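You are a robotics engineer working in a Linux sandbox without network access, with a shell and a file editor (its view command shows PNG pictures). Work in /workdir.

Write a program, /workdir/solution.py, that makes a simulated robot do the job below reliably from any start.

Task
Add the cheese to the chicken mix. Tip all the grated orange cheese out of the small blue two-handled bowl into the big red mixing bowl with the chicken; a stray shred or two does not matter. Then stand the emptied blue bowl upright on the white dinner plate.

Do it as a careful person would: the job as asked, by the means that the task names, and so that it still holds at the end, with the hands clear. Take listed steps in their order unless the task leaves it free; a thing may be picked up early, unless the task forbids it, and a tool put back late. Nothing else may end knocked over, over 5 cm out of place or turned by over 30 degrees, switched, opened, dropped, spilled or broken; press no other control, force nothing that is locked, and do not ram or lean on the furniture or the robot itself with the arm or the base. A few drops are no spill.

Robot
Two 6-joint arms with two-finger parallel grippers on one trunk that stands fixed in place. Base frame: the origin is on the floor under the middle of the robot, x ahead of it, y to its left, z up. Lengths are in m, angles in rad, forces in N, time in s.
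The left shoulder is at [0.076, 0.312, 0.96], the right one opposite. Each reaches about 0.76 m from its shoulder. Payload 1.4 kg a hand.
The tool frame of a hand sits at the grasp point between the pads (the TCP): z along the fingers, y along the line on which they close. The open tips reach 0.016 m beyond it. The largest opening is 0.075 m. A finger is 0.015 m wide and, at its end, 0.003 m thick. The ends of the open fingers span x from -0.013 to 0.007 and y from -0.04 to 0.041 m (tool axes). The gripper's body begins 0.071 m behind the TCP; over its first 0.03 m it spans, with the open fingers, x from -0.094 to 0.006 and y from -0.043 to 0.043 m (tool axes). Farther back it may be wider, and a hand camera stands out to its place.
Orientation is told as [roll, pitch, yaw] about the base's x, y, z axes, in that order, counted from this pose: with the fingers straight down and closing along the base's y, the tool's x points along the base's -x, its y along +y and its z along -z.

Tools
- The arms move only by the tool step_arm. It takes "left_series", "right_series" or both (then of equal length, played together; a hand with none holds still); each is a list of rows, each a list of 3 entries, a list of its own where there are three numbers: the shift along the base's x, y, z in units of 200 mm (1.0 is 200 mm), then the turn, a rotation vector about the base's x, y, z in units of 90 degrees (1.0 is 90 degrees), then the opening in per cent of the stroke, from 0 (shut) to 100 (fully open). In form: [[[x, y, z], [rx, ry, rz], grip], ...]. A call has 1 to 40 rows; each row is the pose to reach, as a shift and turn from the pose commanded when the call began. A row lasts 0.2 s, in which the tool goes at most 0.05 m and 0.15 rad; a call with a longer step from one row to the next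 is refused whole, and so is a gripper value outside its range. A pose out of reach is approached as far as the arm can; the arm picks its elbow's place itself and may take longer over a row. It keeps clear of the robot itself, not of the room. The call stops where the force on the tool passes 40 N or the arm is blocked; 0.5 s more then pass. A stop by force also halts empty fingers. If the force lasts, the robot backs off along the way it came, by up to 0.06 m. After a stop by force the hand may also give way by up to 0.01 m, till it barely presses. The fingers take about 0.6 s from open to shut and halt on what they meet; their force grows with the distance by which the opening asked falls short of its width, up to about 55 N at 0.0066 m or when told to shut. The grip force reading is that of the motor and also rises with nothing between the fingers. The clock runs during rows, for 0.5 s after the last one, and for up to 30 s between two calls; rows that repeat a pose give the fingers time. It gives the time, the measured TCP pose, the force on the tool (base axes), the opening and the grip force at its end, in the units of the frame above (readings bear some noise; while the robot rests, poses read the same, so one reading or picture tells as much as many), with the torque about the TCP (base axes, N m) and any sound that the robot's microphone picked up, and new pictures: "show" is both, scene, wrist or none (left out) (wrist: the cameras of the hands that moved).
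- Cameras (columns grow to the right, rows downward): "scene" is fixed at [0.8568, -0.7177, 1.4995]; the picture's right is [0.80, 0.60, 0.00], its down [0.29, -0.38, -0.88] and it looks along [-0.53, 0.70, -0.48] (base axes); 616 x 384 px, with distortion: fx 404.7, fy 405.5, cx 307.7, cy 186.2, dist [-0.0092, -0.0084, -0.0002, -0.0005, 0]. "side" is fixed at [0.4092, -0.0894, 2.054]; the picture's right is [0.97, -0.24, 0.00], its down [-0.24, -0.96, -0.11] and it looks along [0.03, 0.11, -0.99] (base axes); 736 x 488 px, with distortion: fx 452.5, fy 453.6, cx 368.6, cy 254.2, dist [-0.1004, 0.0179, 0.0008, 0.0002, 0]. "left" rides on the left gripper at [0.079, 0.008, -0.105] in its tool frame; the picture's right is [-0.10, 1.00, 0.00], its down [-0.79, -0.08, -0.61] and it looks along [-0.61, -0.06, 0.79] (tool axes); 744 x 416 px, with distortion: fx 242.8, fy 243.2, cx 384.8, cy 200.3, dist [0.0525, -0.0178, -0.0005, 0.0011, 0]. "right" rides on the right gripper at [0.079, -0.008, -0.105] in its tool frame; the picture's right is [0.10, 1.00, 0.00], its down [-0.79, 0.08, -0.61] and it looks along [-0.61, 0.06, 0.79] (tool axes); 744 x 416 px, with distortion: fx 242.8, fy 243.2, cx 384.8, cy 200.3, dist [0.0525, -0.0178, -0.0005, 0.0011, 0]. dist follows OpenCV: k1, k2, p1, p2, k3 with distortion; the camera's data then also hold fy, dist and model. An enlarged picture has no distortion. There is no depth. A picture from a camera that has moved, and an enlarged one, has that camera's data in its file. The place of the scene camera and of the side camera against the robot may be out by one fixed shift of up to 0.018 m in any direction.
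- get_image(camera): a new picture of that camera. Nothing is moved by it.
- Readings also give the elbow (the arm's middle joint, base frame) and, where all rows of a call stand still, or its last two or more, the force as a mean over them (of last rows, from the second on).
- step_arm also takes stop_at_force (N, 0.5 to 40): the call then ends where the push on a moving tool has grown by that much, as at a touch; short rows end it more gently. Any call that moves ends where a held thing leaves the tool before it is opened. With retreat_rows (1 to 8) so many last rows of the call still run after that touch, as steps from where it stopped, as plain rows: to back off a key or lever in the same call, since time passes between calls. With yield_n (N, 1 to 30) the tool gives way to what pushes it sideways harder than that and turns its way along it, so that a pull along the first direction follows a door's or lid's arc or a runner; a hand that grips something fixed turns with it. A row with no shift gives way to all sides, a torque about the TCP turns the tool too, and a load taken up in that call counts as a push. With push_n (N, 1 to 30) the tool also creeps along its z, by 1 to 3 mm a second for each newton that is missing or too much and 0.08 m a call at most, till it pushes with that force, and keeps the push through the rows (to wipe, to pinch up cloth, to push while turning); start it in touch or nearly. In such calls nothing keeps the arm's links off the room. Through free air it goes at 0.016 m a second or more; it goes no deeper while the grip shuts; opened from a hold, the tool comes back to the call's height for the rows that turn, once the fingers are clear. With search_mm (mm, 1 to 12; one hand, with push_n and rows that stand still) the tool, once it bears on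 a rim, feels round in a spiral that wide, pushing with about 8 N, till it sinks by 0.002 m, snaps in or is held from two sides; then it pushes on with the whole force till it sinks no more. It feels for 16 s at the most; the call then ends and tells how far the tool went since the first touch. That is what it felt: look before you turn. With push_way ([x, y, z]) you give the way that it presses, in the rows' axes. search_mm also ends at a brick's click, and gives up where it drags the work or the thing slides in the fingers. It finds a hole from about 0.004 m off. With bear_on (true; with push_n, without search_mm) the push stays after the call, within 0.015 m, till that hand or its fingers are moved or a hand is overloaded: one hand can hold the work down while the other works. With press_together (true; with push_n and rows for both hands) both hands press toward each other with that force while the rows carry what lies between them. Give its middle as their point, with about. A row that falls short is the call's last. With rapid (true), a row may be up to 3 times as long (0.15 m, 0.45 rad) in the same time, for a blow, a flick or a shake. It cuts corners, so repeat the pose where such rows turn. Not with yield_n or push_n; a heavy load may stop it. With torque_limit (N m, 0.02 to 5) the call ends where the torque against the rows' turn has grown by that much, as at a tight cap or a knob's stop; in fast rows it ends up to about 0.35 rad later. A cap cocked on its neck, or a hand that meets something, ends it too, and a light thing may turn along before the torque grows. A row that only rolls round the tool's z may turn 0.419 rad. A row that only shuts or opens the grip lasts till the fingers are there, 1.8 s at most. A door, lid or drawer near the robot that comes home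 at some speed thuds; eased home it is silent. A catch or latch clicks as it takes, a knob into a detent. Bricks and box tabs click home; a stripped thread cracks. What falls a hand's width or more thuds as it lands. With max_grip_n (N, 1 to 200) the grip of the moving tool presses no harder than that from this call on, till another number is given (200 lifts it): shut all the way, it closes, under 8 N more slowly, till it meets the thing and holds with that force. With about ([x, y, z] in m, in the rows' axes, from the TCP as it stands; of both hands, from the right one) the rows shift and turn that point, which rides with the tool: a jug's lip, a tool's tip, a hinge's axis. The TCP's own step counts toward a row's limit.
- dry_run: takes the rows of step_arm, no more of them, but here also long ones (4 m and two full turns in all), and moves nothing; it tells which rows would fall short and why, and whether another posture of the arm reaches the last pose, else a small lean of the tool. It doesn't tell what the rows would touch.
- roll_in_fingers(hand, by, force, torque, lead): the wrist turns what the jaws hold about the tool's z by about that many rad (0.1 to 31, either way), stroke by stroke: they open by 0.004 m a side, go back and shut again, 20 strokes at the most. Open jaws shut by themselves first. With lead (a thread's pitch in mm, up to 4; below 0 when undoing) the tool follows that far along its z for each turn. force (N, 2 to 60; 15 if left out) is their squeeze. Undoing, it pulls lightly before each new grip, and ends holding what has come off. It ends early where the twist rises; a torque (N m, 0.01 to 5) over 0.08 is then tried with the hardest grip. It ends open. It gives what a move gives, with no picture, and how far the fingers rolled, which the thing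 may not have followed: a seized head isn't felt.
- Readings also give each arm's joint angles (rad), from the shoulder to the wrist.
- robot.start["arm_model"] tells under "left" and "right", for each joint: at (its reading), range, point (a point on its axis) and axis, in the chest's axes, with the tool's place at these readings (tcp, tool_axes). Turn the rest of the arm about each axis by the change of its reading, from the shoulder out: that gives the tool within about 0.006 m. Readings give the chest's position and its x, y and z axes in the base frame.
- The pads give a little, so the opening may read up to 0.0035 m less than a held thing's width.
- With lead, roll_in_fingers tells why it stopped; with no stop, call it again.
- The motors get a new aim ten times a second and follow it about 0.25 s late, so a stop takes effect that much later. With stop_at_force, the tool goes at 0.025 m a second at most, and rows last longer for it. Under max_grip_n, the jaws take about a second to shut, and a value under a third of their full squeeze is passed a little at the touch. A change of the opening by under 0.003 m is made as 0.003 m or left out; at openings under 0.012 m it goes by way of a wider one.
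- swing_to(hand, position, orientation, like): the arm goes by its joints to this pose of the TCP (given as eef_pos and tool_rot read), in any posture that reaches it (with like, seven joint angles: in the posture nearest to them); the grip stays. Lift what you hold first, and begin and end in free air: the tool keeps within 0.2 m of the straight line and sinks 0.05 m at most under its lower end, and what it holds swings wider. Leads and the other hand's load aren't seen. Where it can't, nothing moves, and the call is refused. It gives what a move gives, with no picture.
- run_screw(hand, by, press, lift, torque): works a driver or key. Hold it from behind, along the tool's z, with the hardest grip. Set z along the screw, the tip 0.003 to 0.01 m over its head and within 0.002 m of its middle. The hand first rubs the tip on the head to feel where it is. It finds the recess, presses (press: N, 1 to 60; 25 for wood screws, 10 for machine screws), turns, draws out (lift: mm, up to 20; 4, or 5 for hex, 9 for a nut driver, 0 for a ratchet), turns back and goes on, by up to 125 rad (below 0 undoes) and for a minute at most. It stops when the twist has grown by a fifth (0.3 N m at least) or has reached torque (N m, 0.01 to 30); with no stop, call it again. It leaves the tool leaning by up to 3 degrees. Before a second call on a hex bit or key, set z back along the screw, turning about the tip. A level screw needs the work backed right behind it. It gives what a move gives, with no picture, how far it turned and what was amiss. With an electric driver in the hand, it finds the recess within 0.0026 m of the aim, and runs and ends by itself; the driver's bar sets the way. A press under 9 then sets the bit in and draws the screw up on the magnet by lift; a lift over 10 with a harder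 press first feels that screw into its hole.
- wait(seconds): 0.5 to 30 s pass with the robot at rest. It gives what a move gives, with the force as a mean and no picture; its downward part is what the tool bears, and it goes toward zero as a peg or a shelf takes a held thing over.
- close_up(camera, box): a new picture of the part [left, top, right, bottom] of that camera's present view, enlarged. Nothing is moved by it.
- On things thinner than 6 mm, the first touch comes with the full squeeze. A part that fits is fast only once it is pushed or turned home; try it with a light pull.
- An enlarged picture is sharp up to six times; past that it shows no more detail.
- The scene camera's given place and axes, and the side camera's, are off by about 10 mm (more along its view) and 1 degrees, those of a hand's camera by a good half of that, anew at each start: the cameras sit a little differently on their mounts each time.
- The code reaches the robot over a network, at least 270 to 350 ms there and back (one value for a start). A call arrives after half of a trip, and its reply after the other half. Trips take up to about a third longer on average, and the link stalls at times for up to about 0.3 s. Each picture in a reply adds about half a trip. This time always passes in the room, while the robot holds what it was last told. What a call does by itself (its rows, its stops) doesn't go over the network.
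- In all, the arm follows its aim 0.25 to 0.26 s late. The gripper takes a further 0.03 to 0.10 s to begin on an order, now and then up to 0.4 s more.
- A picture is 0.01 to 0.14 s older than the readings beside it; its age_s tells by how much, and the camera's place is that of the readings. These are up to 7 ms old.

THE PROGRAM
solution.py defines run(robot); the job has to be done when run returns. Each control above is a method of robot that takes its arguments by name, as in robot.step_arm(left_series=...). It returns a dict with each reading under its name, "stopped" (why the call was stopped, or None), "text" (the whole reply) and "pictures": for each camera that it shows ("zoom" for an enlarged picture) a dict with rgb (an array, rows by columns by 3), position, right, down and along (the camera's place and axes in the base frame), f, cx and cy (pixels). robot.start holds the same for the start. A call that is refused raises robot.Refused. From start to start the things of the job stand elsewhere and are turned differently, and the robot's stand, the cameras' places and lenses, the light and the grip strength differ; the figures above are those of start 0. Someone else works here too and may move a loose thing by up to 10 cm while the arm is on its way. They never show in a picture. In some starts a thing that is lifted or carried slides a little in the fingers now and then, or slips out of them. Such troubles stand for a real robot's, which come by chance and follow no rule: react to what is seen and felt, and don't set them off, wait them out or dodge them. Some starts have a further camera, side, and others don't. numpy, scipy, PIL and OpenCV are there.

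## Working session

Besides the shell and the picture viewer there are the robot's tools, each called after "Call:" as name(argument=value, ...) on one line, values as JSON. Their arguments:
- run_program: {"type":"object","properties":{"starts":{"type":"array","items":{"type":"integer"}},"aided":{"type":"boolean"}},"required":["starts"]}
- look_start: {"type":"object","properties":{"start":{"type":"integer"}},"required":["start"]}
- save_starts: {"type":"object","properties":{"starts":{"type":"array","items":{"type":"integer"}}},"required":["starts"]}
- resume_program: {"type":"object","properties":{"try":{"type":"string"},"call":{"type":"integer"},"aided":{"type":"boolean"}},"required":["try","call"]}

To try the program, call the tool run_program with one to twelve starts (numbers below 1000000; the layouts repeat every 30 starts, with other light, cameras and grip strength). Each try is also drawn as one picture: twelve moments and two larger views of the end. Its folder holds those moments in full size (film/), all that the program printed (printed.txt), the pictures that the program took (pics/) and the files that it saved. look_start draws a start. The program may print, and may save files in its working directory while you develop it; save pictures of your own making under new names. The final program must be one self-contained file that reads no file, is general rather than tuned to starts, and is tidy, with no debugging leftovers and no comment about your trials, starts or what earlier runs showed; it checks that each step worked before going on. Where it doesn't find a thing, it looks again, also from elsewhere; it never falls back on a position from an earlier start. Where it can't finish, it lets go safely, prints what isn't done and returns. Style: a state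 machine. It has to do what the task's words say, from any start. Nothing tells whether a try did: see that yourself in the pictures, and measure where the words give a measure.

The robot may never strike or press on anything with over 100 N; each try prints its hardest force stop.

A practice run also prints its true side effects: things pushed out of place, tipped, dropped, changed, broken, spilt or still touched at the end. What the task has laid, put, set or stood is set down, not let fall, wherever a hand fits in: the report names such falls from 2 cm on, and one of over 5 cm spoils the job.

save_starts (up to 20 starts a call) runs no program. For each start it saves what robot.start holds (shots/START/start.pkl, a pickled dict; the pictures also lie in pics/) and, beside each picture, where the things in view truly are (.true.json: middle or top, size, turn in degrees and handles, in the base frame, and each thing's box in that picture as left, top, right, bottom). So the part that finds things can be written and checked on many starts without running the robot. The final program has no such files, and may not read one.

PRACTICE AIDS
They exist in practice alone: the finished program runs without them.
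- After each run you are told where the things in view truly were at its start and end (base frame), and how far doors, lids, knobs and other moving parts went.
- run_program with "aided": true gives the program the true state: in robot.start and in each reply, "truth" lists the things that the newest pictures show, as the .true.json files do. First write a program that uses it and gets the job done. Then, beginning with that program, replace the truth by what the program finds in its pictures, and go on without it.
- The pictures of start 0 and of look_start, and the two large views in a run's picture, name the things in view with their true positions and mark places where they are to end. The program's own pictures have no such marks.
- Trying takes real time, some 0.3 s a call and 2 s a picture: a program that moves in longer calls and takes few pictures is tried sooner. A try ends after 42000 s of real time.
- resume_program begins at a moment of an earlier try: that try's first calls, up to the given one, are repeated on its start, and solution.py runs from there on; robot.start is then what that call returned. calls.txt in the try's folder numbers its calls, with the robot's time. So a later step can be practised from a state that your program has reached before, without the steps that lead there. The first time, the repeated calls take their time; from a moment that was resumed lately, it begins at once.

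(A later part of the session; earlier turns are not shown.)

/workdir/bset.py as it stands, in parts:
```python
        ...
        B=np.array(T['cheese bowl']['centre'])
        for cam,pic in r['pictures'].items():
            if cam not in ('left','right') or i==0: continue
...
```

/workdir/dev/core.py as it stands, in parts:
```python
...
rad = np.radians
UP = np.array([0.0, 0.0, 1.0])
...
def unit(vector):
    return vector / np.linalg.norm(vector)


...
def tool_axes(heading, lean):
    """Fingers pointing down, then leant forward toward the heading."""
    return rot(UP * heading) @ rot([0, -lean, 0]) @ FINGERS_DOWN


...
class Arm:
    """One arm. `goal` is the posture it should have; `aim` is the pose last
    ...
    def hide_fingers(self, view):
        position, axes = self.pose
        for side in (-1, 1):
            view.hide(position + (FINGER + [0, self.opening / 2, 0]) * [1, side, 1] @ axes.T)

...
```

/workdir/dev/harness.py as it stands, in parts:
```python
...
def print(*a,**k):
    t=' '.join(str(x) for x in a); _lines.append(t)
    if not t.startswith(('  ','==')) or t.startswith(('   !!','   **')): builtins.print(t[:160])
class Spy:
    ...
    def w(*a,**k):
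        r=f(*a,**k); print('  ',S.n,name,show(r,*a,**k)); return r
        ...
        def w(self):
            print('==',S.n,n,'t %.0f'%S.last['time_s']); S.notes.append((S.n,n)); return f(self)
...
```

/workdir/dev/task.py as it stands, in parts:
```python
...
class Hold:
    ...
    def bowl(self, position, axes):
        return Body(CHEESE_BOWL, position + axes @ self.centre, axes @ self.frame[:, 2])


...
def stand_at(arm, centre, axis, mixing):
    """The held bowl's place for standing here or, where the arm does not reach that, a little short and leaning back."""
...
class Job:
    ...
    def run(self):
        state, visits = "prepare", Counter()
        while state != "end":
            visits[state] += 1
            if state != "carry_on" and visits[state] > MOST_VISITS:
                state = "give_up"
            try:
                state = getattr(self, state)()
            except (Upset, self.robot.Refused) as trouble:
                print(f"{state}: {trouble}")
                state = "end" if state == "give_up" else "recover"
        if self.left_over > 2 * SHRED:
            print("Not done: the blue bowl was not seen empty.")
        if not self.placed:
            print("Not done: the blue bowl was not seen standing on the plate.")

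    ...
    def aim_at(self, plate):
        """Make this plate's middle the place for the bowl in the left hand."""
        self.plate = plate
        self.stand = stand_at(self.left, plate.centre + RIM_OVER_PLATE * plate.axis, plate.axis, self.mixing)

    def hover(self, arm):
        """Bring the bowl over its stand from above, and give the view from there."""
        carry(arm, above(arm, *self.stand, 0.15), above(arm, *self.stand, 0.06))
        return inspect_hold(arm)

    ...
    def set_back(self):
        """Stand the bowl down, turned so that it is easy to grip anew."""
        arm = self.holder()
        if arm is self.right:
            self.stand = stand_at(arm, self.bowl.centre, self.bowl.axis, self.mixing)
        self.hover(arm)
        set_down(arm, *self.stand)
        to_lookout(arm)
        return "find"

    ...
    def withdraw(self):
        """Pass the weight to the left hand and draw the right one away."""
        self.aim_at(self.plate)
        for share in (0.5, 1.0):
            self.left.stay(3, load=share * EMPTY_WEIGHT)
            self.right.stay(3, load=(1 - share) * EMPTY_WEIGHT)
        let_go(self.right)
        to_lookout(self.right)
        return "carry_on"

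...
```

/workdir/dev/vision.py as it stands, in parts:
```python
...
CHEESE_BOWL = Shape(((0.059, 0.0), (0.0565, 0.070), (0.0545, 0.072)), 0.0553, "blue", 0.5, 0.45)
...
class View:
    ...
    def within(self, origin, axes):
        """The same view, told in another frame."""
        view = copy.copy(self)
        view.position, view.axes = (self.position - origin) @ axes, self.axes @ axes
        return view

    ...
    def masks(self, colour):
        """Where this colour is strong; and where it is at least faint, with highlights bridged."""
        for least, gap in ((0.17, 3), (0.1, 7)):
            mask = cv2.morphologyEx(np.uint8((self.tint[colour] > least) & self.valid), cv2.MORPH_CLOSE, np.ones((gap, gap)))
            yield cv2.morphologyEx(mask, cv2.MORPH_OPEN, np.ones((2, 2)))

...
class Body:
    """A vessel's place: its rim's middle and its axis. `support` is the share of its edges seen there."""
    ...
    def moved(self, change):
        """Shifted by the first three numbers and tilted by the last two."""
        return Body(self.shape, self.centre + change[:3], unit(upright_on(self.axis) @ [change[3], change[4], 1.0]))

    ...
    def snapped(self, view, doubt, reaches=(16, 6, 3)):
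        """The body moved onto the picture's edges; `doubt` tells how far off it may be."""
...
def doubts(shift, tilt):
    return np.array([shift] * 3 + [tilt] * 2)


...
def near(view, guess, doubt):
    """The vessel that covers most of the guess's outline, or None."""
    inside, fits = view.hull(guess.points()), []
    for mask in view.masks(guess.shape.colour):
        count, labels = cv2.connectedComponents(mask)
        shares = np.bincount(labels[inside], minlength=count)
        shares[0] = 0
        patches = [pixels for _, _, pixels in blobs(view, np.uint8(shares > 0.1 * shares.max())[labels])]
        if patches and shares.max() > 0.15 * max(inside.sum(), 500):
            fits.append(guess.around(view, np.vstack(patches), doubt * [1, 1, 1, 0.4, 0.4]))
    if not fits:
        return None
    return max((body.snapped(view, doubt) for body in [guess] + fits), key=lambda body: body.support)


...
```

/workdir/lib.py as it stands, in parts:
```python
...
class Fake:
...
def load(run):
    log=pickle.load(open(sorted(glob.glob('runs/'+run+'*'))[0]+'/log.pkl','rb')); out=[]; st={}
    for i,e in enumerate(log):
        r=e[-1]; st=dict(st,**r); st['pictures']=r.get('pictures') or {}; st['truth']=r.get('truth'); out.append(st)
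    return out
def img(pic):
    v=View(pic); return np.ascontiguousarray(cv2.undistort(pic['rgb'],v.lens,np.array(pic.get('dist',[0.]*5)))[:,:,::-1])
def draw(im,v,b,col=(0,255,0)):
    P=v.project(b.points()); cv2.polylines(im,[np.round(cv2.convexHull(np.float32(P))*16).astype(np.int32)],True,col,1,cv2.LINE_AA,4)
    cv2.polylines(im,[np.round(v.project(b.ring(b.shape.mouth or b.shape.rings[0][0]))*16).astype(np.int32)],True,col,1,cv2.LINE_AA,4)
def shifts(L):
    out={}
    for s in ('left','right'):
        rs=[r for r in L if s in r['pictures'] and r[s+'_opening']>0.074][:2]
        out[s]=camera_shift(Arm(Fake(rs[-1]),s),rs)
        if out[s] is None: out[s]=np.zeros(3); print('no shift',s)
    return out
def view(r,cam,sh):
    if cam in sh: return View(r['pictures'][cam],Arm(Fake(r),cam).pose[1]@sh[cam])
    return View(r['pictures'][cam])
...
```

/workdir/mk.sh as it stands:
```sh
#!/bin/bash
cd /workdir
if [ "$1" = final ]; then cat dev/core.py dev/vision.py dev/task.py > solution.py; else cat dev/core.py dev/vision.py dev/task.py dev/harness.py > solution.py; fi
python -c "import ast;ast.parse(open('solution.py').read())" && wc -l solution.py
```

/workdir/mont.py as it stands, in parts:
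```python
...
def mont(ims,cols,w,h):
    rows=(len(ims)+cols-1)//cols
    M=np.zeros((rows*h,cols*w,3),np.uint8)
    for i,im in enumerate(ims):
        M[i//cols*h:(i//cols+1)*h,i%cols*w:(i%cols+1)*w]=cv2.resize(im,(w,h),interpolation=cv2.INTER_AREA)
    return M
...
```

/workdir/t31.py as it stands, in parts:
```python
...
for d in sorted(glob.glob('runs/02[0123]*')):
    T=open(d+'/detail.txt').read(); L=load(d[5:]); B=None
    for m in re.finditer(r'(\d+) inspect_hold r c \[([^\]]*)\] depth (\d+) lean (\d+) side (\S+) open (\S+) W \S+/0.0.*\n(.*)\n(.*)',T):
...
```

View /workdir/view/a.png

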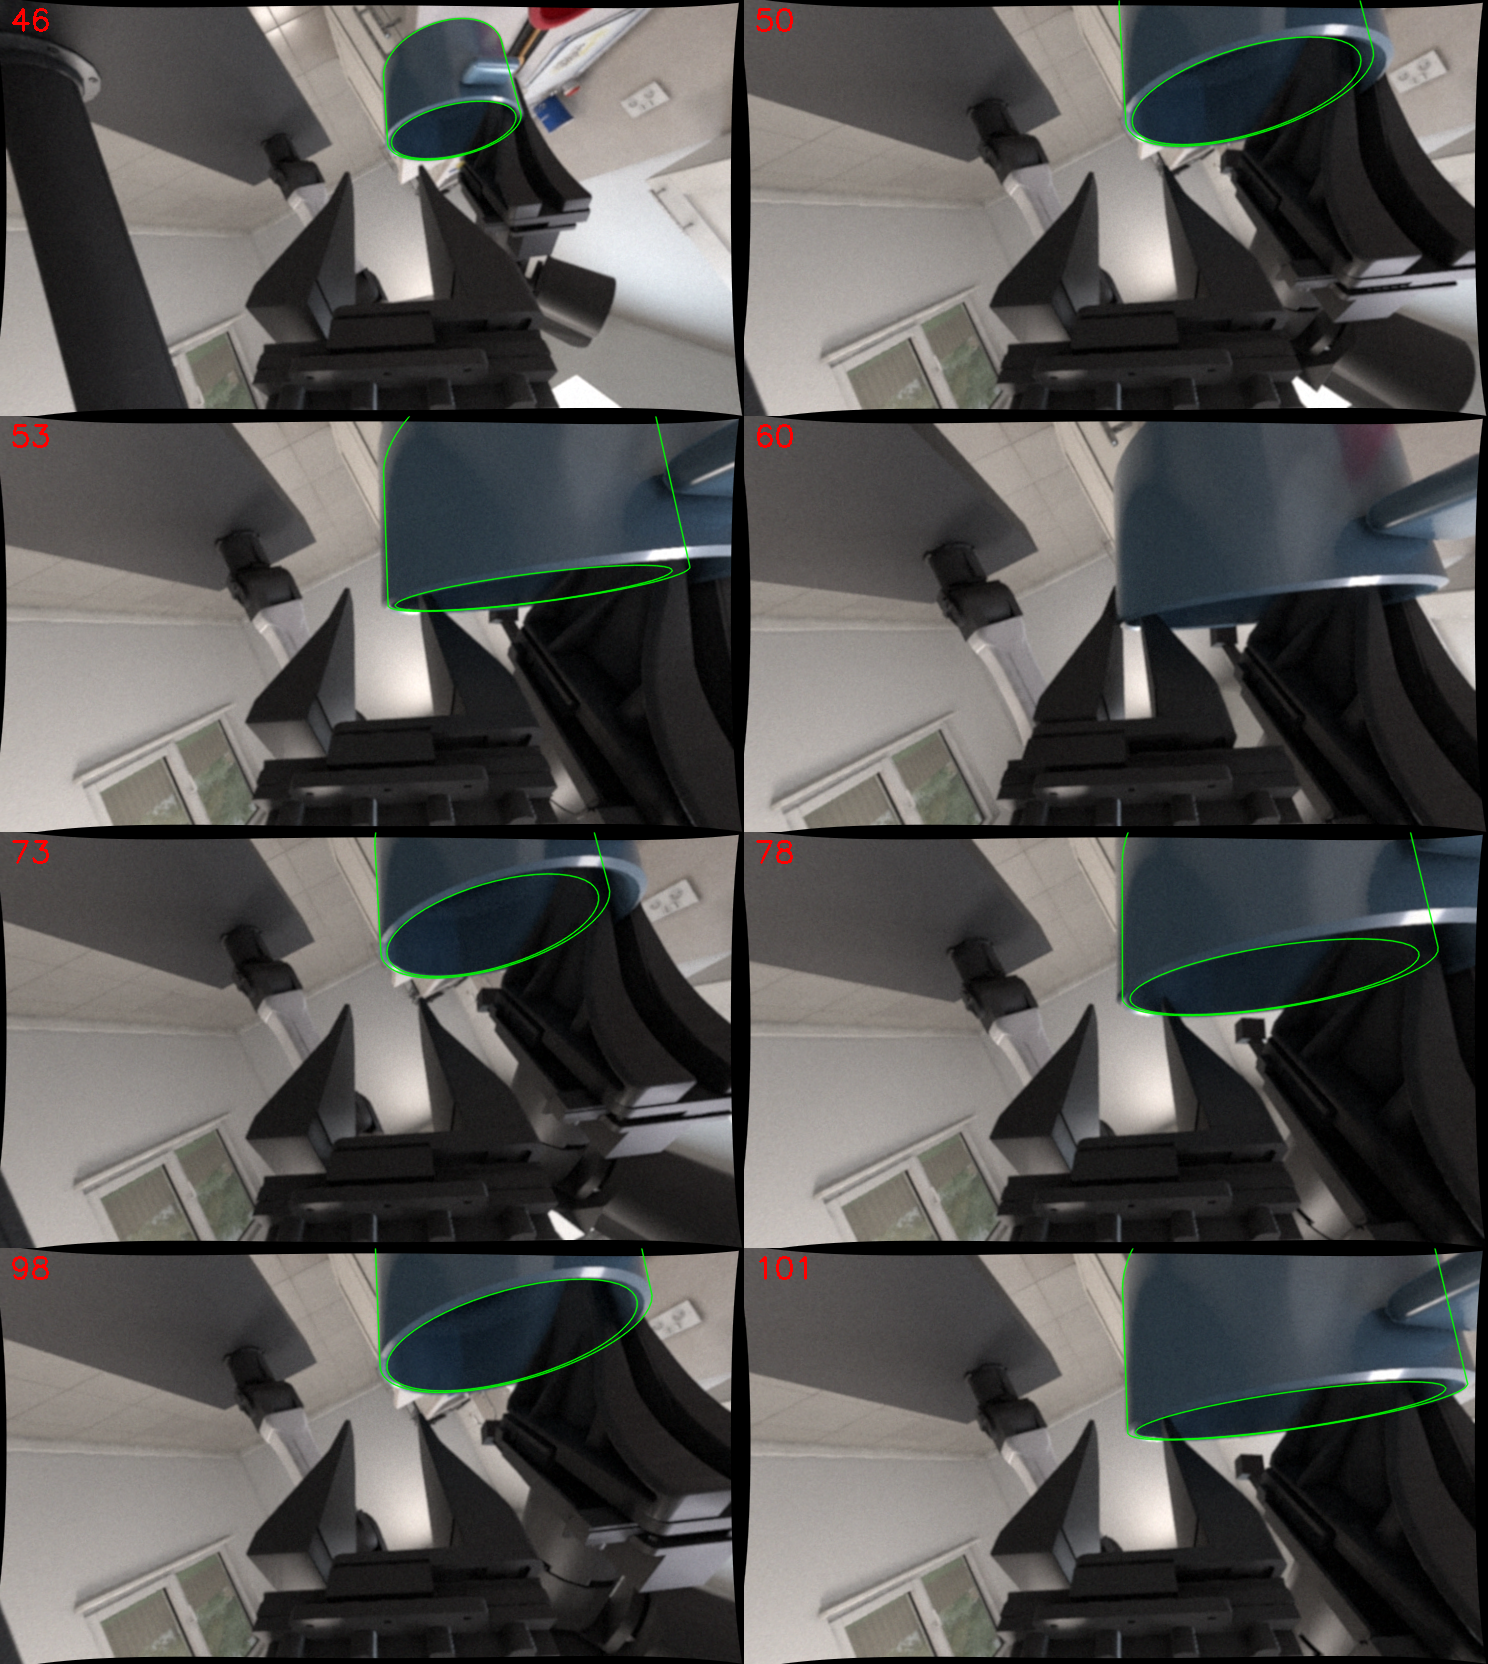

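```bash
cd /workdir && cat > t38.py <<'E'
exec(open('lib.py').read())
L=load('026_start53'); sh=shifts(L)
ims=[]
est={46:([265,-36,1135],[-23,6]),50:([269,-34,1131],[-22,7]),53:([271,-41,1133],[-23,6]),69:([265,-34,1135],[-23,7]),73:([268,-39,1131],[-22,9]),78:([272,-43,1128],[-25,9]),94:([264,-35,1137],[-23,5]),98:([266,-25,1136],[-23,5]),101:([268,-23,1136],[-23,5])}
def B(e):
    ax=np.radians(e[1]); ax=np.array([ax[0],ax[1],np.sqrt(1-ax@ax)]); return Body(CHEESE_BOWL,np.array(e[0])/1000,ax)
for n,p in ((50,46),(53,50),(73,69),(78,73),(98,94),(101,98)):
    r=L[n]; v=view(r,'left',sh); a=Arm(Fake(r),'left'); a.hide_fingers(v); im=img(r['pictures']['left'])
    g=B(est[p]); d=doubts(0.012,0.04)
    m=list(v.masks('blue')); im[m[1]>0]=im[m[1]>0]*0.6+(0,100,0); im[m[0]>0]=im[m[0]>0]*0.6+(0,0,100)
    b=near(v,g,d); print(n,'near',b.centre,b.support)
    draw(im,v,b)
    ray=unit(g.centre-v.position)
    for k in (-0.024,-0.016,-0.008,0,0.008,0.016):
        s=Body(g.shape,g.centre+k*ray,g.axis).snapped(v,d); print('   ',k,s.centre,np.degrees(s.axis[:2]).round(),round(s.support,3))
    cv2.putText(im,str(n),(10,30),0,1,(0,0,255),2); ims.append(im[:260,300:])
cv2.imwrite('view/a.png',np.vstack([np.hstack(ims[i:i+2]) for i in range(0,6,2)]))
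E
python t38.py; cat btest.py; cat bset.py
```

```text
50 near [ 0.2685 -0.0339  1.1314] 0.5913558454729106
    -0.024 [ 0.267  -0.0263  1.1336] [-23.   6.] 0.652
    -0.016 [ 0.2672 -0.0265  1.1336] [-23.   6.] 0.654
    -0.008 [ 0.2673 -0.0265  1.1336] [-23.   6.] 0.649
    0 [ 0.2685 -0.0339  1.1314] [-23.   7.] 0.591
    0.008 [ 0.2698 -0.046   1.1287] [-24.   8.] 0.544
    0.016 [ 0.2689 -0.039   1.1301] [-23.   7.] 0.55
53 near [ 0.27   -0.0383  1.1331] 0.5330748158816139
    -0.024 [ 0.2642 -0.0127  1.1298] [-24.   5.] 0.371
    -0.016 [ 0.2631 -0.019   1.1307] [-22.   5.] 0.511
    -0.008 [ 0.2694 -0.0254  1.1329] [-23.   5.] 0.615
    0 [ 0.27   -0.0383  1.1331] [-24.   5.] 0.533
    0.008 [ 0.2703 -0.0372  1.1331] [-22.   6.] 0.513
    0.016 [ 0.2705 -0.0421  1.1331] [-23.   6.] 0.527
73 near [ 0.2664 -0.0246  1.1347] 0.668190628915323
    -0.024 [ 0.2658 -0.0216  1.1356] [-23.   6.] 0.64
    -0.016 [ 0.2664 -0.0244  1.1348] [-23.   6.] 0.666
    -0.008 [ 0.2664 -0.0244  1.1348] [-23.   6.] 0.669
    0 [ 0.2664 -0.0246  1.1347] [-23.   6.] 0.668
    0.008 [ 0.2684 -0.0406  1.1306] [-23.   9.] 0.577
    0.016 [ 0.2691 -0.0425  1.1304] [-23.   9.] 0.575
78 near [ 0.2723 -0.0381  1.1285] 0.5216891176710952
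    -0.024 [ 0.2657 -0.0203  1.1277] [-24.   7.] 0.541
    -0.016 [ 0.2705 -0.0245  1.1291] [-24.   7.] 0.655
    -0.008 [ 0.2717 -0.0351  1.1286] [-25.   8.] 0.532
    0 [ 0.2723 -0.0381  1.1285] [-24.   9.] 0.522
    0.008 [ 0.271  -0.0505  1.13  ] [-24.   7.] 0.426
    0.016 [ 0.2702 -0.0484  1.1302] [-25.   6.] 0.443
98 near [ 0.2661 -0.0253  1.1361] 0.6555881832066798
    -0.024 [ 0.2659 -0.0251  1.1361] [-23.   5.] 0.649
    -0.016 [ 0.266  -0.0253  1.1361] [-23.   5.] 0.652
    -0.008 [ 0.2658 -0.0251  1.1361] [-23.   5.] 0.66
    0 [ 0.2671 -0.0328  1.1338] [-23.   6.] 0.591
    0.008 [ 0.2682 -0.0438  1.1312] [-24.   7.] 0.566
    0.016 [ 0.268  -0.0476  1.1303] [-25.   7.] 0.546
101 near [ 0.2701 -0.0238  1.1365] 0.5984056713680924
    -0.024 [ 0.2627 -0.0144  1.1344] [-23.   4.] 0.524
    -0.016 [ 0.2643 -0.0158  1.1349] [-23.   5.] 0.522
    -0.008 [ 0.2684 -0.0216  1.136 ] [-23.   5.] 0.612
    0 [ 0.2701 -0.0238  1.1365] [-23.   5.] 0.598
    0.008 [ 0.2703 -0.0293  1.1362] [-23.   6.] 0.57
    0.016 [ 0.2702 -0.0292  1.1362] [-23.   6.] 0.576
from lib import *
import sys
from multiprocessing import Pool
cv2.setNumThreads(1)
S=pickle.load(open('bset.pkl','rb'))
def getv(s):
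    v=View(s['pic']); v.position=s['pos']; v.valid=np.unpackbits(s['valid'])[:v.valid.size].reshape(v.valid.shape)>0; return v
def one(k):
    s=S[k]; v=getv(s); t=time.time(); b=sighting(v,CHEESE_BOWL,s['pivot'],3 if s['kind'] in ('scene','side') else None); t=time.time()-t
    if b is None: return None,t
    c=b.levelled(s['pivot']).centre if s['kind'] not in('scene','side') else b.centre
    return (c-s['true'],b.support,b.centre,b.axis),t
if __name__=='__main__':
    R=Pool(2).map(one,range(len(S)))
    for kind in ('far','near','other','scene','side'):
        rs=[(s,r) for s,r in zip(S,R) if s['kind']==kind]; ok=[r[0] for s,r in rs if r[0]]
        e=np.array([np.linalg.norm(o[0][:2]) for o in ok]+[0])
        print(kind,len(rs),'found',len(ok),'err med %.0f max %.0f'%(1000*np.median(e),1000*e.max()),'sup',np.percentile([o[1] for o in ok]+[1],[0,10,50]).round(2),'t %.2f'%np.mean([r[1] for s,r in rs]))
        if kind!='other': print('   missed',[s['name'] for s,r in rs if not r[0]][:14])
        print('   bad',[(s['name'],(r[0][0]*1000).round().tolist(),round(r[0][1],2)) for s,r in rs if r[0] and np.linalg.norm(r[0][0][:2])>0.045][:10])
from lib import *
exec(open('dev/task.py').read())
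S=[]
for d in sorted(glob.glob('runs/01[789]*'))+sorted(glob.glob('runs/02*')):
    L=load(d[5:]); sh=shifts(L); T={}; seenpose=set()
    for i,r in enumerate(L):
        for t in r['truth'] or []: T[t['name']]=t
        if 'cheese bowl' not in T: continue
        B=np.array(T['cheese bowl']['centre'])
        for cam,pic in r['pictures'].items():
            if cam not in ('left','right') or i==0: continue
            A=Arm(Fake(r),cam); p,R=A.pose
            fresh=any(t['name']=='cheese bowl' for t in r['truth'] or [])
            if A.opening<0.02 or B[2]>0.965 or p[2]<1.04 or (p[0]>0.33 and p[2]>1.1): continue
            key=(cam,tuple(np.round(p/0.02)),tuple(np.round(B[:2]/0.02)))
            if key in seenpose: continue
            seenpose.add(key); v=view(r,cam,sh); A.hide_fingers(v)
            own=(cam=='right')==(B[1]<0)
            if not own and any(min(r[s+'_opening'] for s in('left','right'))<0.012 for _ in [0]): continue
            S.append(dict(name='%s:%d:%s'%(d[5:],i,cam[0]),kind=('far' if p[0]<0.33 and p[2]>1.1 else 'near') if own else 'other',pic=pic,pos=v.position,valid=np.packbits(v.valid),pivot=p,true=B+[0,0,0.036]))
for i in range(30):
    s,th=shot(i)
    for cam in ('scene','side'):
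        if cam in s['pictures']:
            v=View(s['pictures'][cam]); S.append(dict(name='shot%d:%s'%(i,cam),kind=cam,pic=s['pictures'][cam],pos=v.position,valid=np.packbits(v.valid),pivot=v.position,true=np.array(th['cheese bowl']['centre'])+[0,0,0.036]))
pickle.dump(S,open('bset.pkl','wb')); print(Counter(s['kind'] for s in S))
```

View /workdir/view/a.png

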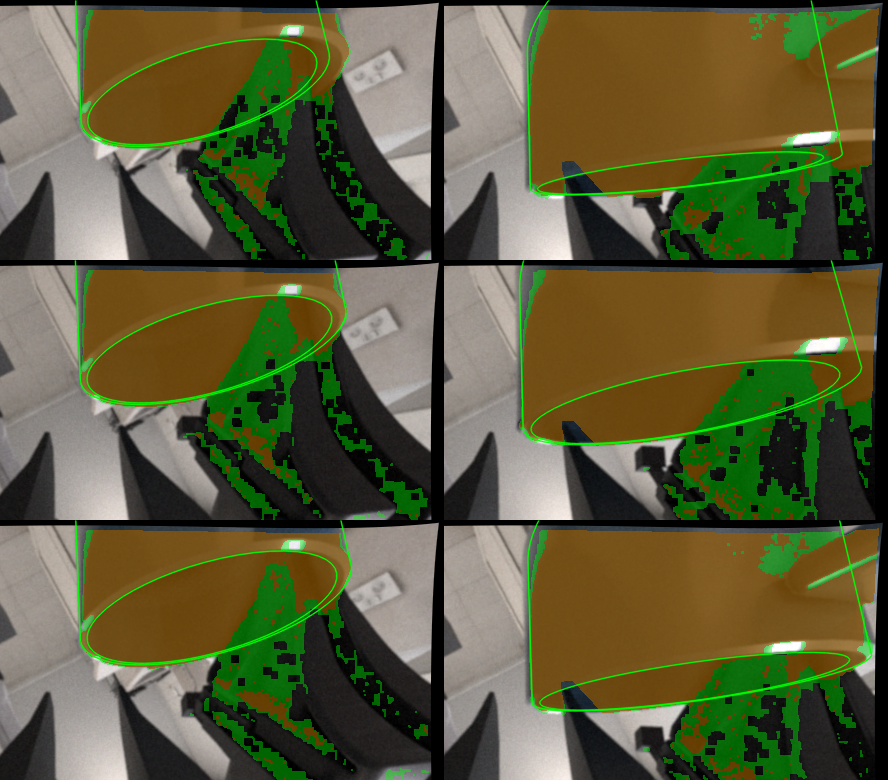

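```bash
cd /workdir && cp -r dev dev_026 && cat > t39.py <<'E'
exec(open('lib.py').read())
import re
from multiprocessing import Pool
cv2.setNumThreads(1)
def near2(view, guess, doubt):
    b=near(view,guess,doubt)
    if b is None: return None,None
    away=np.append(unit(guess.centre-view.position),[0,0])*doubt
    return b,max([b]+[guess.moved(k*away).snapped(view,doubt) for k in (-1.3,1.3)],key=lambda b:b.support)
def B(m):
    ax=np.radians([float(x) for x in m[1].split()]); ax=np.array([ax[0],ax[1],np.sqrt(1-ax@ax)]); return Body(CHEESE_BOWL,np.array([float(x) for x in m[0].split()])/1000,ax)
def one(d):
    L=load(d[5:]); sh=shifts(L); prev=None; out=[]
    for line in open(d+'/detail.txt'):
        m=re.match(r'\s+(\d+) (sight_bowl (.)|sighting) blue at \[(.*?)\] ax \[(.*?)\]',line)
        if not m: continue
        b=B(m.groups()[3:]); n=int(m[1])
        if m[3] and prev is not None and n-prev[0]<8:
            cam={'l':'left','r':'right'}[m[3]]; r=L[n]; v=view(r,cam,sh); Arm(Fake(r),cam).hide_fingers(v)
            t=time.time(); o,w=near2(v,prev[1],doubts(0.012,0.04)); t=time.time()-t
            if o is not None:
                dd=np.linalg.norm(o.centre-w.centre); im=None
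                if dd>0.003:
                    im=img(r['pictures'][cam]); draw(im,v,o,(0,0,255)); draw(im,v,w); cv2.putText(im,'%s %d'%(d[5:],n),(10,30),0,1,(0,255,255),2)
                out.append((d[5:],n,cam,dd,o.support,w.support,im,t))
        prev=n,b
    return out
if __name__=='__main__':
    R=sum(Pool(2).map(one,sorted(glob.glob('runs/02[3456]*'))),[])
    print(len(R),'t',np.mean([r[-1] for r in R]))
    D=[r for r in R if r[6] is not None]
    for r in D: print(r[0],r[1],r[2],'%.0f mm  %.2f -> %.2f'%(1000*r[3],r[4],r[5]))
    cv2.imwrite('view/a.png',mont([r[6] for r in D][:15],3,600,336))
E
python t39.py
```

```text
177 t 0.35375759291783565
023_start30 49 left 3 mm  0.65 -> 0.66
026_start53 50 left 8 mm  0.59 -> 0.66
026_start53 78 left 16 mm  0.52 -> 0.59
```

View /workdir/view/a.png

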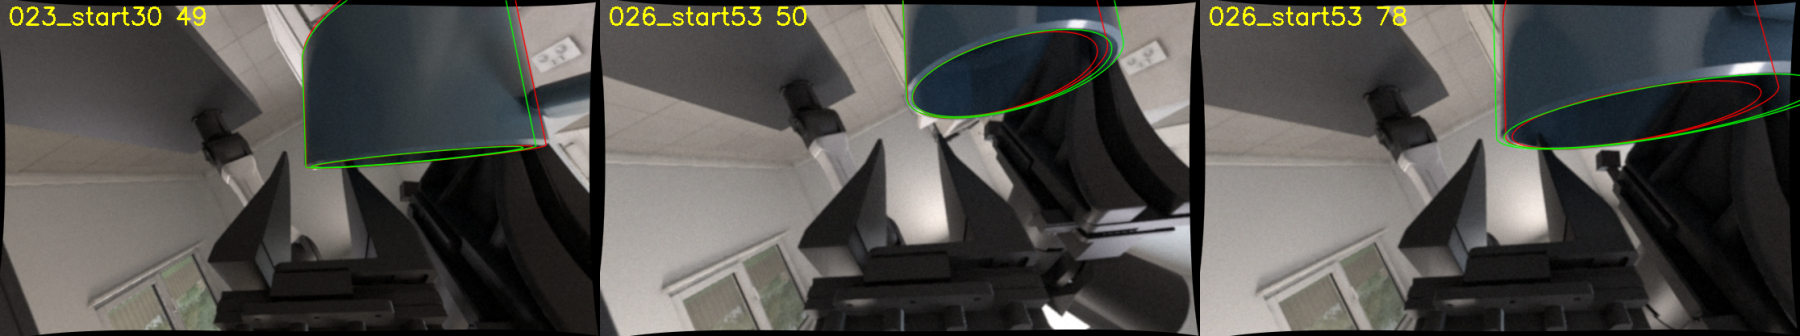

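```bash
cd /workdir && cat > t40.py <<'E'
exec(open('lib.py').read()); exec(open('dev/task.py').read())
import re
from multiprocessing import Pool
cv2.setNumThreads(1)
def near2(view, guess, doubt):
    b=near(view,guess,doubt)
    if b is None: return None,None
    away=np.append(unit(guess.centre-view.position),[0,0])*doubt
    return b,max([b]+[guess.moved(k*away).snapped(view,doubt) for k in (-1.3,1.3)],key=lambda b:b.support)
def one(d):
    L=load(d[5:]); sh=shifts(L); out=[]; prev={}
    for line in open(d+'/detail.txt'):
        m=re.match(r'\s+(\d+) inspect_hold (.) c \[(.*?)\] depth (\S+) lean (\S+) side (\S+)',line)
        if not m: continue
        n=int(m[1]); cam={'l':'left','r':'right'}[m[2]]; c=np.array([float(x) for x in m[3].split()])/1000
        if cam in prev and n-prev[cam][0]<12:
            _,c0,lean=prev[cam]; F=tool_axes(0,lean).T
            r=L[n]; v=view(r,cam,sh); p,R=Arm(Fake(r),cam).pose; v=v.within(p,R@F)
            o,w=near2(v,Body(CHEESE_BOWL,c0,UP),np.array([0.01, 0.002, 0.01, 0.12, 0.025]))
            if o is not None:
                dd=np.linalg.norm(o.centre-w.centre); im=None
                if dd>0.003:
                    im=img(r['pictures'][cam]); draw(im,v,o,(0,0,255)); draw(im,v,w); cv2.putText(im,'%s %d'%(d[5:],n),(10,30),0,1,(0,255,255),2)
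                out.append((d[5:],n,cam,dd,o.support,w.support,im,(w.centre-o.centre)*1000))
        prev[cam]=n,c,rad(float(m[5]))
    return out
if __name__=='__main__':
    R=sum(Pool(2).map(one,sorted(glob.glob('runs/02[456]*'))),[])
    print(len(R))
    D=[r for r in R if r[6] is not None]
    for r in D: print(r[0],r[1],r[2],'%.0f mm  %.2f -> %.2f'%(1000*r[3],r[4],r[5]),r[7].round())
    if D: cv2.imwrite('view/a.png',mont([r[6] for r in D][:12],3,500,280))
E
python t40.py
```

```text
179
```

```bash
cd /workdir && python - <<'E'
import re
p='dev/vision.py'; s=open(p).read()
old="""    return max((body.snapped(view, doubt) for body in [guess] + fits), key=lambda body: body.support)
"""
new="""    away = np.append(unit(guess.centre - view.position), [0, 0]) * doubt
    fits += [guess.moved(share * away) for share in (0, -1.3, 1.3)]
    return max((body.snapped(view, doubt) for body in fits), key=lambda body: body.support)
"""
assert old in s; open(p,'w').write(s.replace(old,new))
p='dev/task.py'; s=open(p).read()
old="""        if arm is self.right:
            self.stand = stand_at(arm, self.bowl.centre, self.bowl.axis, self.mixing)
        self.hover(arm)
"""
new="""        if arm is self.right:
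            self.stand = stand_at(arm, self.bowl.centre, self.bowl.axis, self.mixing)
        else:
            self.aim_at(self.plate)
        self.hover(arm)
"""
assert old in s; s=s.replace(old,new)
old="""        self.aim_at(self.plate)
        for share in (0.5, 1.0):
"""
new="""        for share in (0.5, 1.0):
"""
assert old in s; s=s.replace(old,new)
old="""            except (Upset, self.robot.Refused) as trouble:
"""
new="""            except (Upset, self.robot.Refused, ValueError, cv2.error) as trouble:
"""
assert old in s; s=s.replace(old,new)
open(p,'w').write(s)
E
./mk.sh final; python - <<'E'
import ast,re,collections
src=open('/workdir/solution.py').read(); t=ast.parse(src)
names=collections.Counter(re.findall(r'[A-Za-z_]\w*',src))
defs=set()
for n in ast.walk(t):
    if isinstance(n,(ast.FunctionDef,ast.ClassDef)): defs.add(n.name)
    if isinstance(n,ast.Name) and isinstance(n.ctx,ast.Store): defs.add(n.id)
    if isinstance(n,ast.Attribute) and isinstance(n.ctx,ast.Store): defs.add(n.attr)
    if isinstance(n,ast.arg): defs.add(n.arg)
    if isinstance(n,ast.alias): defs.add((n.asname or n.name).split('.')[-1])
print([d for d in defs if names[d]<2])
print(max(len(l) for l in src.split('\n')), [ (i+1,len(l)) for i,l in enumerate(src.split('\n')) if len(l)>125])
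E
python -m pyflakes solution.py 2>&1 | head; head -5 solution.py
```

```text
1214 solution.py
[]
129 [(54, 127), (440, 126), (514, 126), (678, 129)]
python3.13: No module named pyflakes
import copy
from collections import Counter
from contextlib import suppress
from dataclasses import dataclass
from itertools import product
```

```bash
cd /workdir && python - <<'E'
p='dev/core.py'; s=open(p).read()
s='''"""Tip the cheese from the blue bowl into the red one, then stand the blue bowl on the plate.

The right hand pinches the blue bowl's wall and pours. The left hand looks into the bowl, takes
it over once it is empty and stands it on the plate. The dishes are found by fitting their round
outlines to the pictures. `Job`, at the end, is the state machine.
"""
'''+s
open(p,'w').write(s)
E
./mk.sh final; grep -n "open(\|pickle\|truth\|start[0-9]\|print(" solution.py
```

```text
1220 solution.py
938:                print(f"{state}: {trouble}")
941:            print("Not done: the blue bowl was not seen empty.")
943:            print("Not done: the blue bowl was not seen standing on the plate.")
```

Call:
run_program(starts=[100,101,102,103,104,105,106,107,108,109], aided=false)

```text
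start 100: the program ran to its end; ended at 173 s after 74 calls; force stops 0; side effects: none; picture: runs/027_start100/film.png
truly, at the start (base frame, m): cheese bowl middle [0.576, -0.469, 0.946], turned 31.0 degrees; mixing bowl middle [0.612, -0.044, 0.966], turned -171.0 degrees; dinner plate middle [0.578, 0.261, 0.922], turned 1.0 degrees; top worktop unit drawer middle [0.708, 0.32, 0.78], slid to 0.0 (shut 0.0, open 0.475); right pan cupboard door middle [0.509, -0.553, 0.511], turned to 0.0 degrees (shut 0.0, open 108.0)
truly, at the end (base frame, m): cheese bowl middle [0.581, 0.259, 0.952], turned -131.0 degrees; mixing bowl middle [0.612, -0.044, 0.966], turned -171.0 degrees; dinner plate middle [0.578, 0.261, 0.922], turned 1.0 degrees
truly, parts that move: top worktop unit drawer slides from 0 (shut) to 475 (open) mm: 0 at the start, 0 to 0 on the way, 0 at the end; right pan cupboard door turns from 0 (shut) to 108 (open) degrees: 0 at the start, 0 to 0 on the way, 0 at the end; second worktop unit drawer slides from 0 (shut) to 475 (open) mm: 0 at the start, 0 to 0 on the way, 0 at the end

start 101: the program ran to its end; ended at 172 s after 74 calls; force stops 0; side effects: none; picture: runs/027_start101/film.png
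truly, at the start (base frame, m): cheese bowl middle [0.432, -0.276, 0.946], turned -163.0 degrees; mixing bowl middle [0.52, -0.03, 0.966], turned -90.0 degrees; dinner plate middle [0.448, 0.289, 0.922], turned 102.0 degrees; top worktop unit drawer middle [0.558, 0.37, 0.78], slid to 0.0 (shut 0.0, open 0.475); wooden spoon middle [0.637, -0.345, 0.922], turned -89.0 degrees; spoon rest middle [0.637, -0.335, 0.917], turned -89.0 degrees
truly, at the end (base frame, m): cheese bowl middle [0.452, 0.288, 0.952], turned 49.0 degrees; mixing bowl middle [0.52, -0.03, 0.966], turned -90.0 degrees; dinner plate middle [0.448, 0.289, 0.922], turned 102.0 degrees; spoon rest middle [0.637, -0.335, 0.917], turned -89.0 degrees; wooden spoon middle [0.637, -0.345, 0.922], turned -89.0 degrees
truly, parts that move: top worktop unit drawer slides from 0 (shut) to 475 (open) mm: 0 at the start, 0 to 0 on the way, 0 at the end; second worktop unit drawer slides from 0 (shut) to 475 (open) mm: 0 at the start, 0 to 0 on the way, 0 at the end

start 102: the program ran to its end; ended at 183 s after 76 calls; force stops 0; side effects: none; picture: runs/027_start102/film.png
truly, at the start (base frame, m): cheese bowl middle [0.534, -0.259, 0.946], turned -23.0 degrees; mixing bowl middle [0.67, 0.02, 0.966], turned -90.0 degrees; dinner plate middle [0.62, 0.32, 0.922], turned -90.0 degrees; top worktop unit drawer middle [0.708, 0.42, 0.78], slid to 0.0 (shut 0.0, open 0.475)
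truly, at the end (base frame, m): cheese bowl middle [0.618, 0.314, 0.952], turned 107.0 degrees; mixing bowl middle [0.67, 0.02, 0.966], turned -90.0 degrees; dinner plate middle [0.62, 0.32, 0.922], turned -90.0 degrees
truly, parts that move: top worktop unit drawer slides from 0 (shut) to 475 (open) mm: 0 at the start, 0 to 0 on the way, 0 at the end; second worktop unit drawer slides from 0 (shut) to 475 (open) mm: 0 at the start, 0 to 0 on the way, 0 at the end

start 103: the program ran to its end; ended at 184 s after 80 calls; force stops 0; side effects: none; picture: runs/027_start103/film.png
truly, at the start (base frame, m): cheese bowl middle [0.464, -0.439, 0.946], turned 95.0 degrees; mixing bowl middle [0.57, -0.08, 0.966], turned -90.0 degrees; dinner plate middle [0.52, 0.22, 0.922], turned -90.0 degrees; top worktop unit drawer middle [0.608, 0.32, 0.78], slid to 0.0 (shut 0.0, open 0.475); right pan cupboard door middle [0.409, -0.553, 0.511], turned to 0.0 degrees (shut 0.0, open 108.0); second worktop unit drawer middle [0.608, 0.32, 0.636], slid to 0.0 (shut 0.0, open 0.475); wooden spoon middle [0.687, -0.395, 0.922], turned -89.0 degrees
truly, at the end (base frame, m): cheese bowl middle [0.511, 0.22, 0.952], turned -97.0 degrees; mixing bowl middle [0.57, -0.08, 0.966], turned -90.0 degrees; dinner plate middle [0.52, 0.22, 0.922], turned -90.0 degrees
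truly, parts that move: top worktop unit drawer slides from 0 (shut) to 475 (open) mm: 0 at the start, 0 to 0 on the way, 0 at the end; right pan cupboard door turns from 0 (shut) to 108 (open) degrees: 0 at the start, 0 to 0 on the way, 0 at the end; second worktop unit drawer slides from 0 (shut) to 475 (open) mm: 0 at the start, 0 to 0 on the way, 0 at the end

start 104: the program ran to its end; ended at 185 s after 81 calls; force stops 0; side effects: none; picture: runs/027_start104/film.png
truly, at the start (base frame, m): cheese bowl middle [0.456, -0.45, 0.946], turned -135.0 degrees; mixing bowl middle [0.57, -0.08, 0.966], turned -90.0 degrees; dinner plate middle [0.52, 0.22, 0.922], turned -90.0 degrees; top worktop unit drawer middle [0.608, 0.32, 0.78], slid to 0.0 (shut 0.0, open 0.475); right pan cupboard door middle [0.409, -0.553, 0.511], turned to 0.0 degrees (shut 0.0, open 108.0); second worktop unit drawer middle [0.608, 0.32, 0.636], slid to 0.0 (shut 0.0, open 0.475); wooden spoon middle [0.687, -0.395, 0.922], turned -89.0 degrees
truly, at the end (base frame, m): cheese bowl middle [0.512, 0.218, 0.952], turned 51.0 degrees; mixing bowl middle [0.57, -0.08, 0.966], turned -90.0 degrees; dinner plate middle [0.52, 0.22, 0.922], turned -90.0 degrees
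truly, parts that move: top worktop unit drawer slides from 0 (shut) to 475 (open) mm: 0 at the start, 0 to 0 on the way, 0 at the end; right pan cupboard door turns from 0 (shut) to 108 (open) degrees: 0 at the start, 0 to 0 on the way, 0 at the end; second worktop unit drawer slides from 0 (shut) to 475 (open) mm: 0 at the start, 0 to 0 on the way, 0 at the end

start 105: the program ran to its end; ended at 185 s after 79 calls; force stops 0; side effects: none; picture: runs/027_start105/film.png
truly, at the start (base frame, m): cheese bowl middle [0.605, -0.352, 0.946], turned 7.0 degrees; mixing bowl middle [0.62, -0.03, 0.966], turned -90.0 degrees; dinner plate middle [0.57, 0.27, 0.922], turned -90.0 degrees; top worktop unit drawer middle [0.658, 0.37, 0.78], slid to 0.0 (shut 0.0, open 0.475); second worktop unit drawer middle [0.658, 0.37, 0.636], slid to 0.0 (shut 0.0, open 0.475); spoon rest middle [0.737, -0.335, 0.917], turned -89.0 degrees; wooden spoon middle [0.737, -0.345, 0.922], turned -89.0 degrees
truly, at the end (base frame, m): cheese bowl middle [0.571, 0.268, 0.952], turned -124.0 degrees; mixing bowl middle [0.62, -0.03, 0.966], turned -90.0 degrees; dinner plate middle [0.57, 0.27, 0.922], turned -90.0 degrees
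truly, parts that move: top worktop unit drawer slides from 0 (shut) to 475 (open) mm: 0 at the start, 0 to 0 on the way, 0 at the end; second worktop unit drawer slides from 0 (shut) to 475 (open) mm: 0 at the start, 0 to 0 on the way, 0 at the end

start 106: the program ran to its end; ended at 172 s after 73 calls; force stops 0; side effects: none; picture: runs/027_start106/film.png
truly, at the start (base frame, m): cheese bowl middle [0.574, -0.381, 0.946], turned 176.0 degrees; mixing bowl middle [0.67, -0.08, 0.966], turned -90.0 degrees; dinner plate middle [0.574, 0.254, 0.922], turned 84.0 degrees; top worktop unit drawer middle [0.708, 0.32, 0.78], slid to 0.0 (shut 0.0, open 0.475); right pan cupboard door middle [0.509, -0.553, 0.511], turned to 0.0 degrees (shut 0.0, open 108.0)
truly, at the end (base frame, m): cheese bowl middle [0.577, 0.255, 0.952], turned 42.0 degrees; mixing bowl middle [0.67, -0.08, 0.966], turned -90.0 degrees; dinner plate middle [0.574, 0.254, 0.922], turned 84.0 degrees
truly, parts that move: top worktop unit drawer slides from 0 (shut) to 475 (open) mm: 0 at the start, 0 to 0 on the way, 0 at the end; right pan cupboard door turns from 0 (shut) to 108 (open) degrees: 0 at the start, 0 to 0 on the way, 0 at the end; second worktop unit drawer slides from 0 (shut) to 475 (open) mm: 0 at the start, 0 to 0 on the way, 0 at the end

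start 107: the program ran to its end; ended at 177 s after 77 calls; force stops 0; side effects: none; picture: runs/027_start107/film.png
truly, at the start (base frame, m): cheese bowl middle [0.563, -0.414, 0.946], turned 123.0 degrees; mixing bowl middle [0.62, -0.08, 0.966], turned -90.0 degrees; dinner plate middle [0.545, 0.313, 0.922], turned -81.0 degrees; top worktop unit drawer middle [0.658, 0.32, 0.78], slid to 0.0 (shut 0.0, open 0.475); right pan cupboard door middle [0.459, -0.553, 0.511], turned to 0.0 degrees (shut 0.0, open 108.0); second worktop unit drawer middle [0.658, 0.32, 0.636], slid to 0.0 (shut 0.0, open 0.475); wooden spoon middle [0.737, -0.395, 0.922], turned -89.0 degrees
truly, at the end (base frame, m): cheese bowl middle [0.546, 0.31, 0.952], turned -82.0 degrees; mixing bowl middle [0.62, -0.08, 0.966], turned -90.0 degrees; dinner plate middle [0.545, 0.313, 0.922], turned -81.0 degrees
truly, parts that move: top worktop unit drawer slides from 0 (shut) to 475 (open) mm: 0 at the start, 0 to 0 on the way, 0 at the end; right pan cupboard door turns from 0 (shut) to 108 (open) degrees: 0 at the start, 0 to 0 on the way, 0 at the end; second worktop unit drawer slides from 0 (shut) to 475 (open) mm: 0 at the start, 0 to 0 on the way, 0 at the end

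start 108: the program ran to its end; ended at 178 s after 73 calls; force stops 0; side effects: none; picture: runs/027_start108/film.png
truly, at the start (base frame, m): cheese bowl middle [0.55, -0.26, 0.946], turned -4.0 degrees; mixing bowl middle [0.67, 0.02, 0.966], turned -90.0 degrees; dinner plate middle [0.62, 0.32, 0.922], turned -90.0 degrees; top worktop unit drawer middle [0.708, 0.42, 0.78], slid to 0.0 (shut 0.0, open 0.475)
truly, at the end (base frame, m): cheese bowl middle [0.619, 0.319, 0.952], turned 119.0 degrees; mixing bowl middle [0.67, 0.02, 0.966], turned -90.0 degrees; dinner plate middle [0.62, 0.32, 0.922], turned -90.0 degrees
truly, parts that move: top worktop unit drawer slides from 0 (shut) to 475 (open) mm: 0 at the start, 0 to 0 on the way, 0 at the end; second worktop unit drawer slides from 0 (shut) to 475 (open) mm: 0 at the start, 0 to 0 on the way, 0 at the end

start 109: the program ran to its end; ended at 176 s after 73 calls; force stops 0; side effects: none; picture: runs/027_start109/film.png
truly, at the start (base frame, m): cheese bowl middle [0.502, -0.387, 0.946], turned 132.0 degrees; mixing bowl middle [0.474, -0.023, 0.966], turned 86.0 degrees; dinner plate middle [0.487, 0.336, 0.922], turned -12.0 degrees; right pan cupboard door middle [0.409, -0.503, 0.511], turned to 0.0 degrees (shut 0.0, open 108.0); wooden spoon middle [0.687, -0.345, 0.922], turned -89.0 degrees; ramekin middle [0.73, -0.575, 0.939], turned -90.0 degrees; spoon rest middle [0.687, -0.335, 0.917], turned -89.0 degrees
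truly, at the end (base frame, m): cheese bowl middle [0.487, 0.332, 0.952], turned -61.0 degrees; mixing bowl middle [0.474, -0.023, 0.966], turned 86.0 degrees; dinner plate middle [0.487, 0.336, 0.922], turned -12.0 degrees
truly, parts that move: right pan cupboard door turns from 0 (shut) to 108 (open) degrees: 0 at the start, 0 to 0 on the way, 0 at the end; top worktop unit drawer slides from 0 (shut) to 475 (open) mm: 0 at the start, 0 to 0 on the way, 0 at the end; second worktop unit drawer slides from 0 (shut) to 475 (open) mm: 0 at the start, 0 to 0 on the way, 0 at the end
```

```bash
cd /workdir && ls runs/027_start100 runs/027_start100/film runs/027_start100/pics | head -90; for d in runs/027_*; do echo $d $(cat $d/printed.txt); done
```

```text
runs/027_start100:
calls.txt
film
film.png
pics
printed.txt
solution.py

runs/027_start100/film:
00_0s.png
01_11s.png
02_22s.png
03_34s.png
04_46s.png
05_61s.png
06_88s.png
07_105s.png
08_117s.png
09_134s.png
10_158s.png
11_173s.png

runs/027_start100/pics:
000_left.json
000_left.png
000_right.json
000_right.png
000_scene.json
000_scene.png
000_side.json
000_side.png
002_right.json
002_right.png
005_left.json
005_left.png
007_left.json
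007_left.png
008_right.json
008_right.png
011_right.json
011_right.png
012_left.json
012_left.png
015_right.json
015_right.png
017_right.json
017_right.png
024_right.json
024_right.png
026_right.json
026_right.png
033_right.json
033_right.png
036_right.json
036_right.png
037_left.json
037_left.png
040_right.json
040_right.png
041_left.json
041_left.png
044_right.json
044_right.png
048_left.json
048_left.png
049_zoom.json
049_zoom.png
052_right.json
052_right.png
055_right.json
055_right.png
059_left.json
059_left.png
064_left.json
064_left.png
066_left.json
066_left.png
071_left.json
071_left.png
081_left.json
081_left.png
084_left.json
084_left.png
086_left.json
086_left.png
096_left.json
096_left.png
runs/027_start100
runs/027_start101
runs/027_start102
runs/027_start103
runs/027_start104
runs/027_start105
runs/027_start106
runs/027_start107
runs/027_start108
runs/027_start109
```

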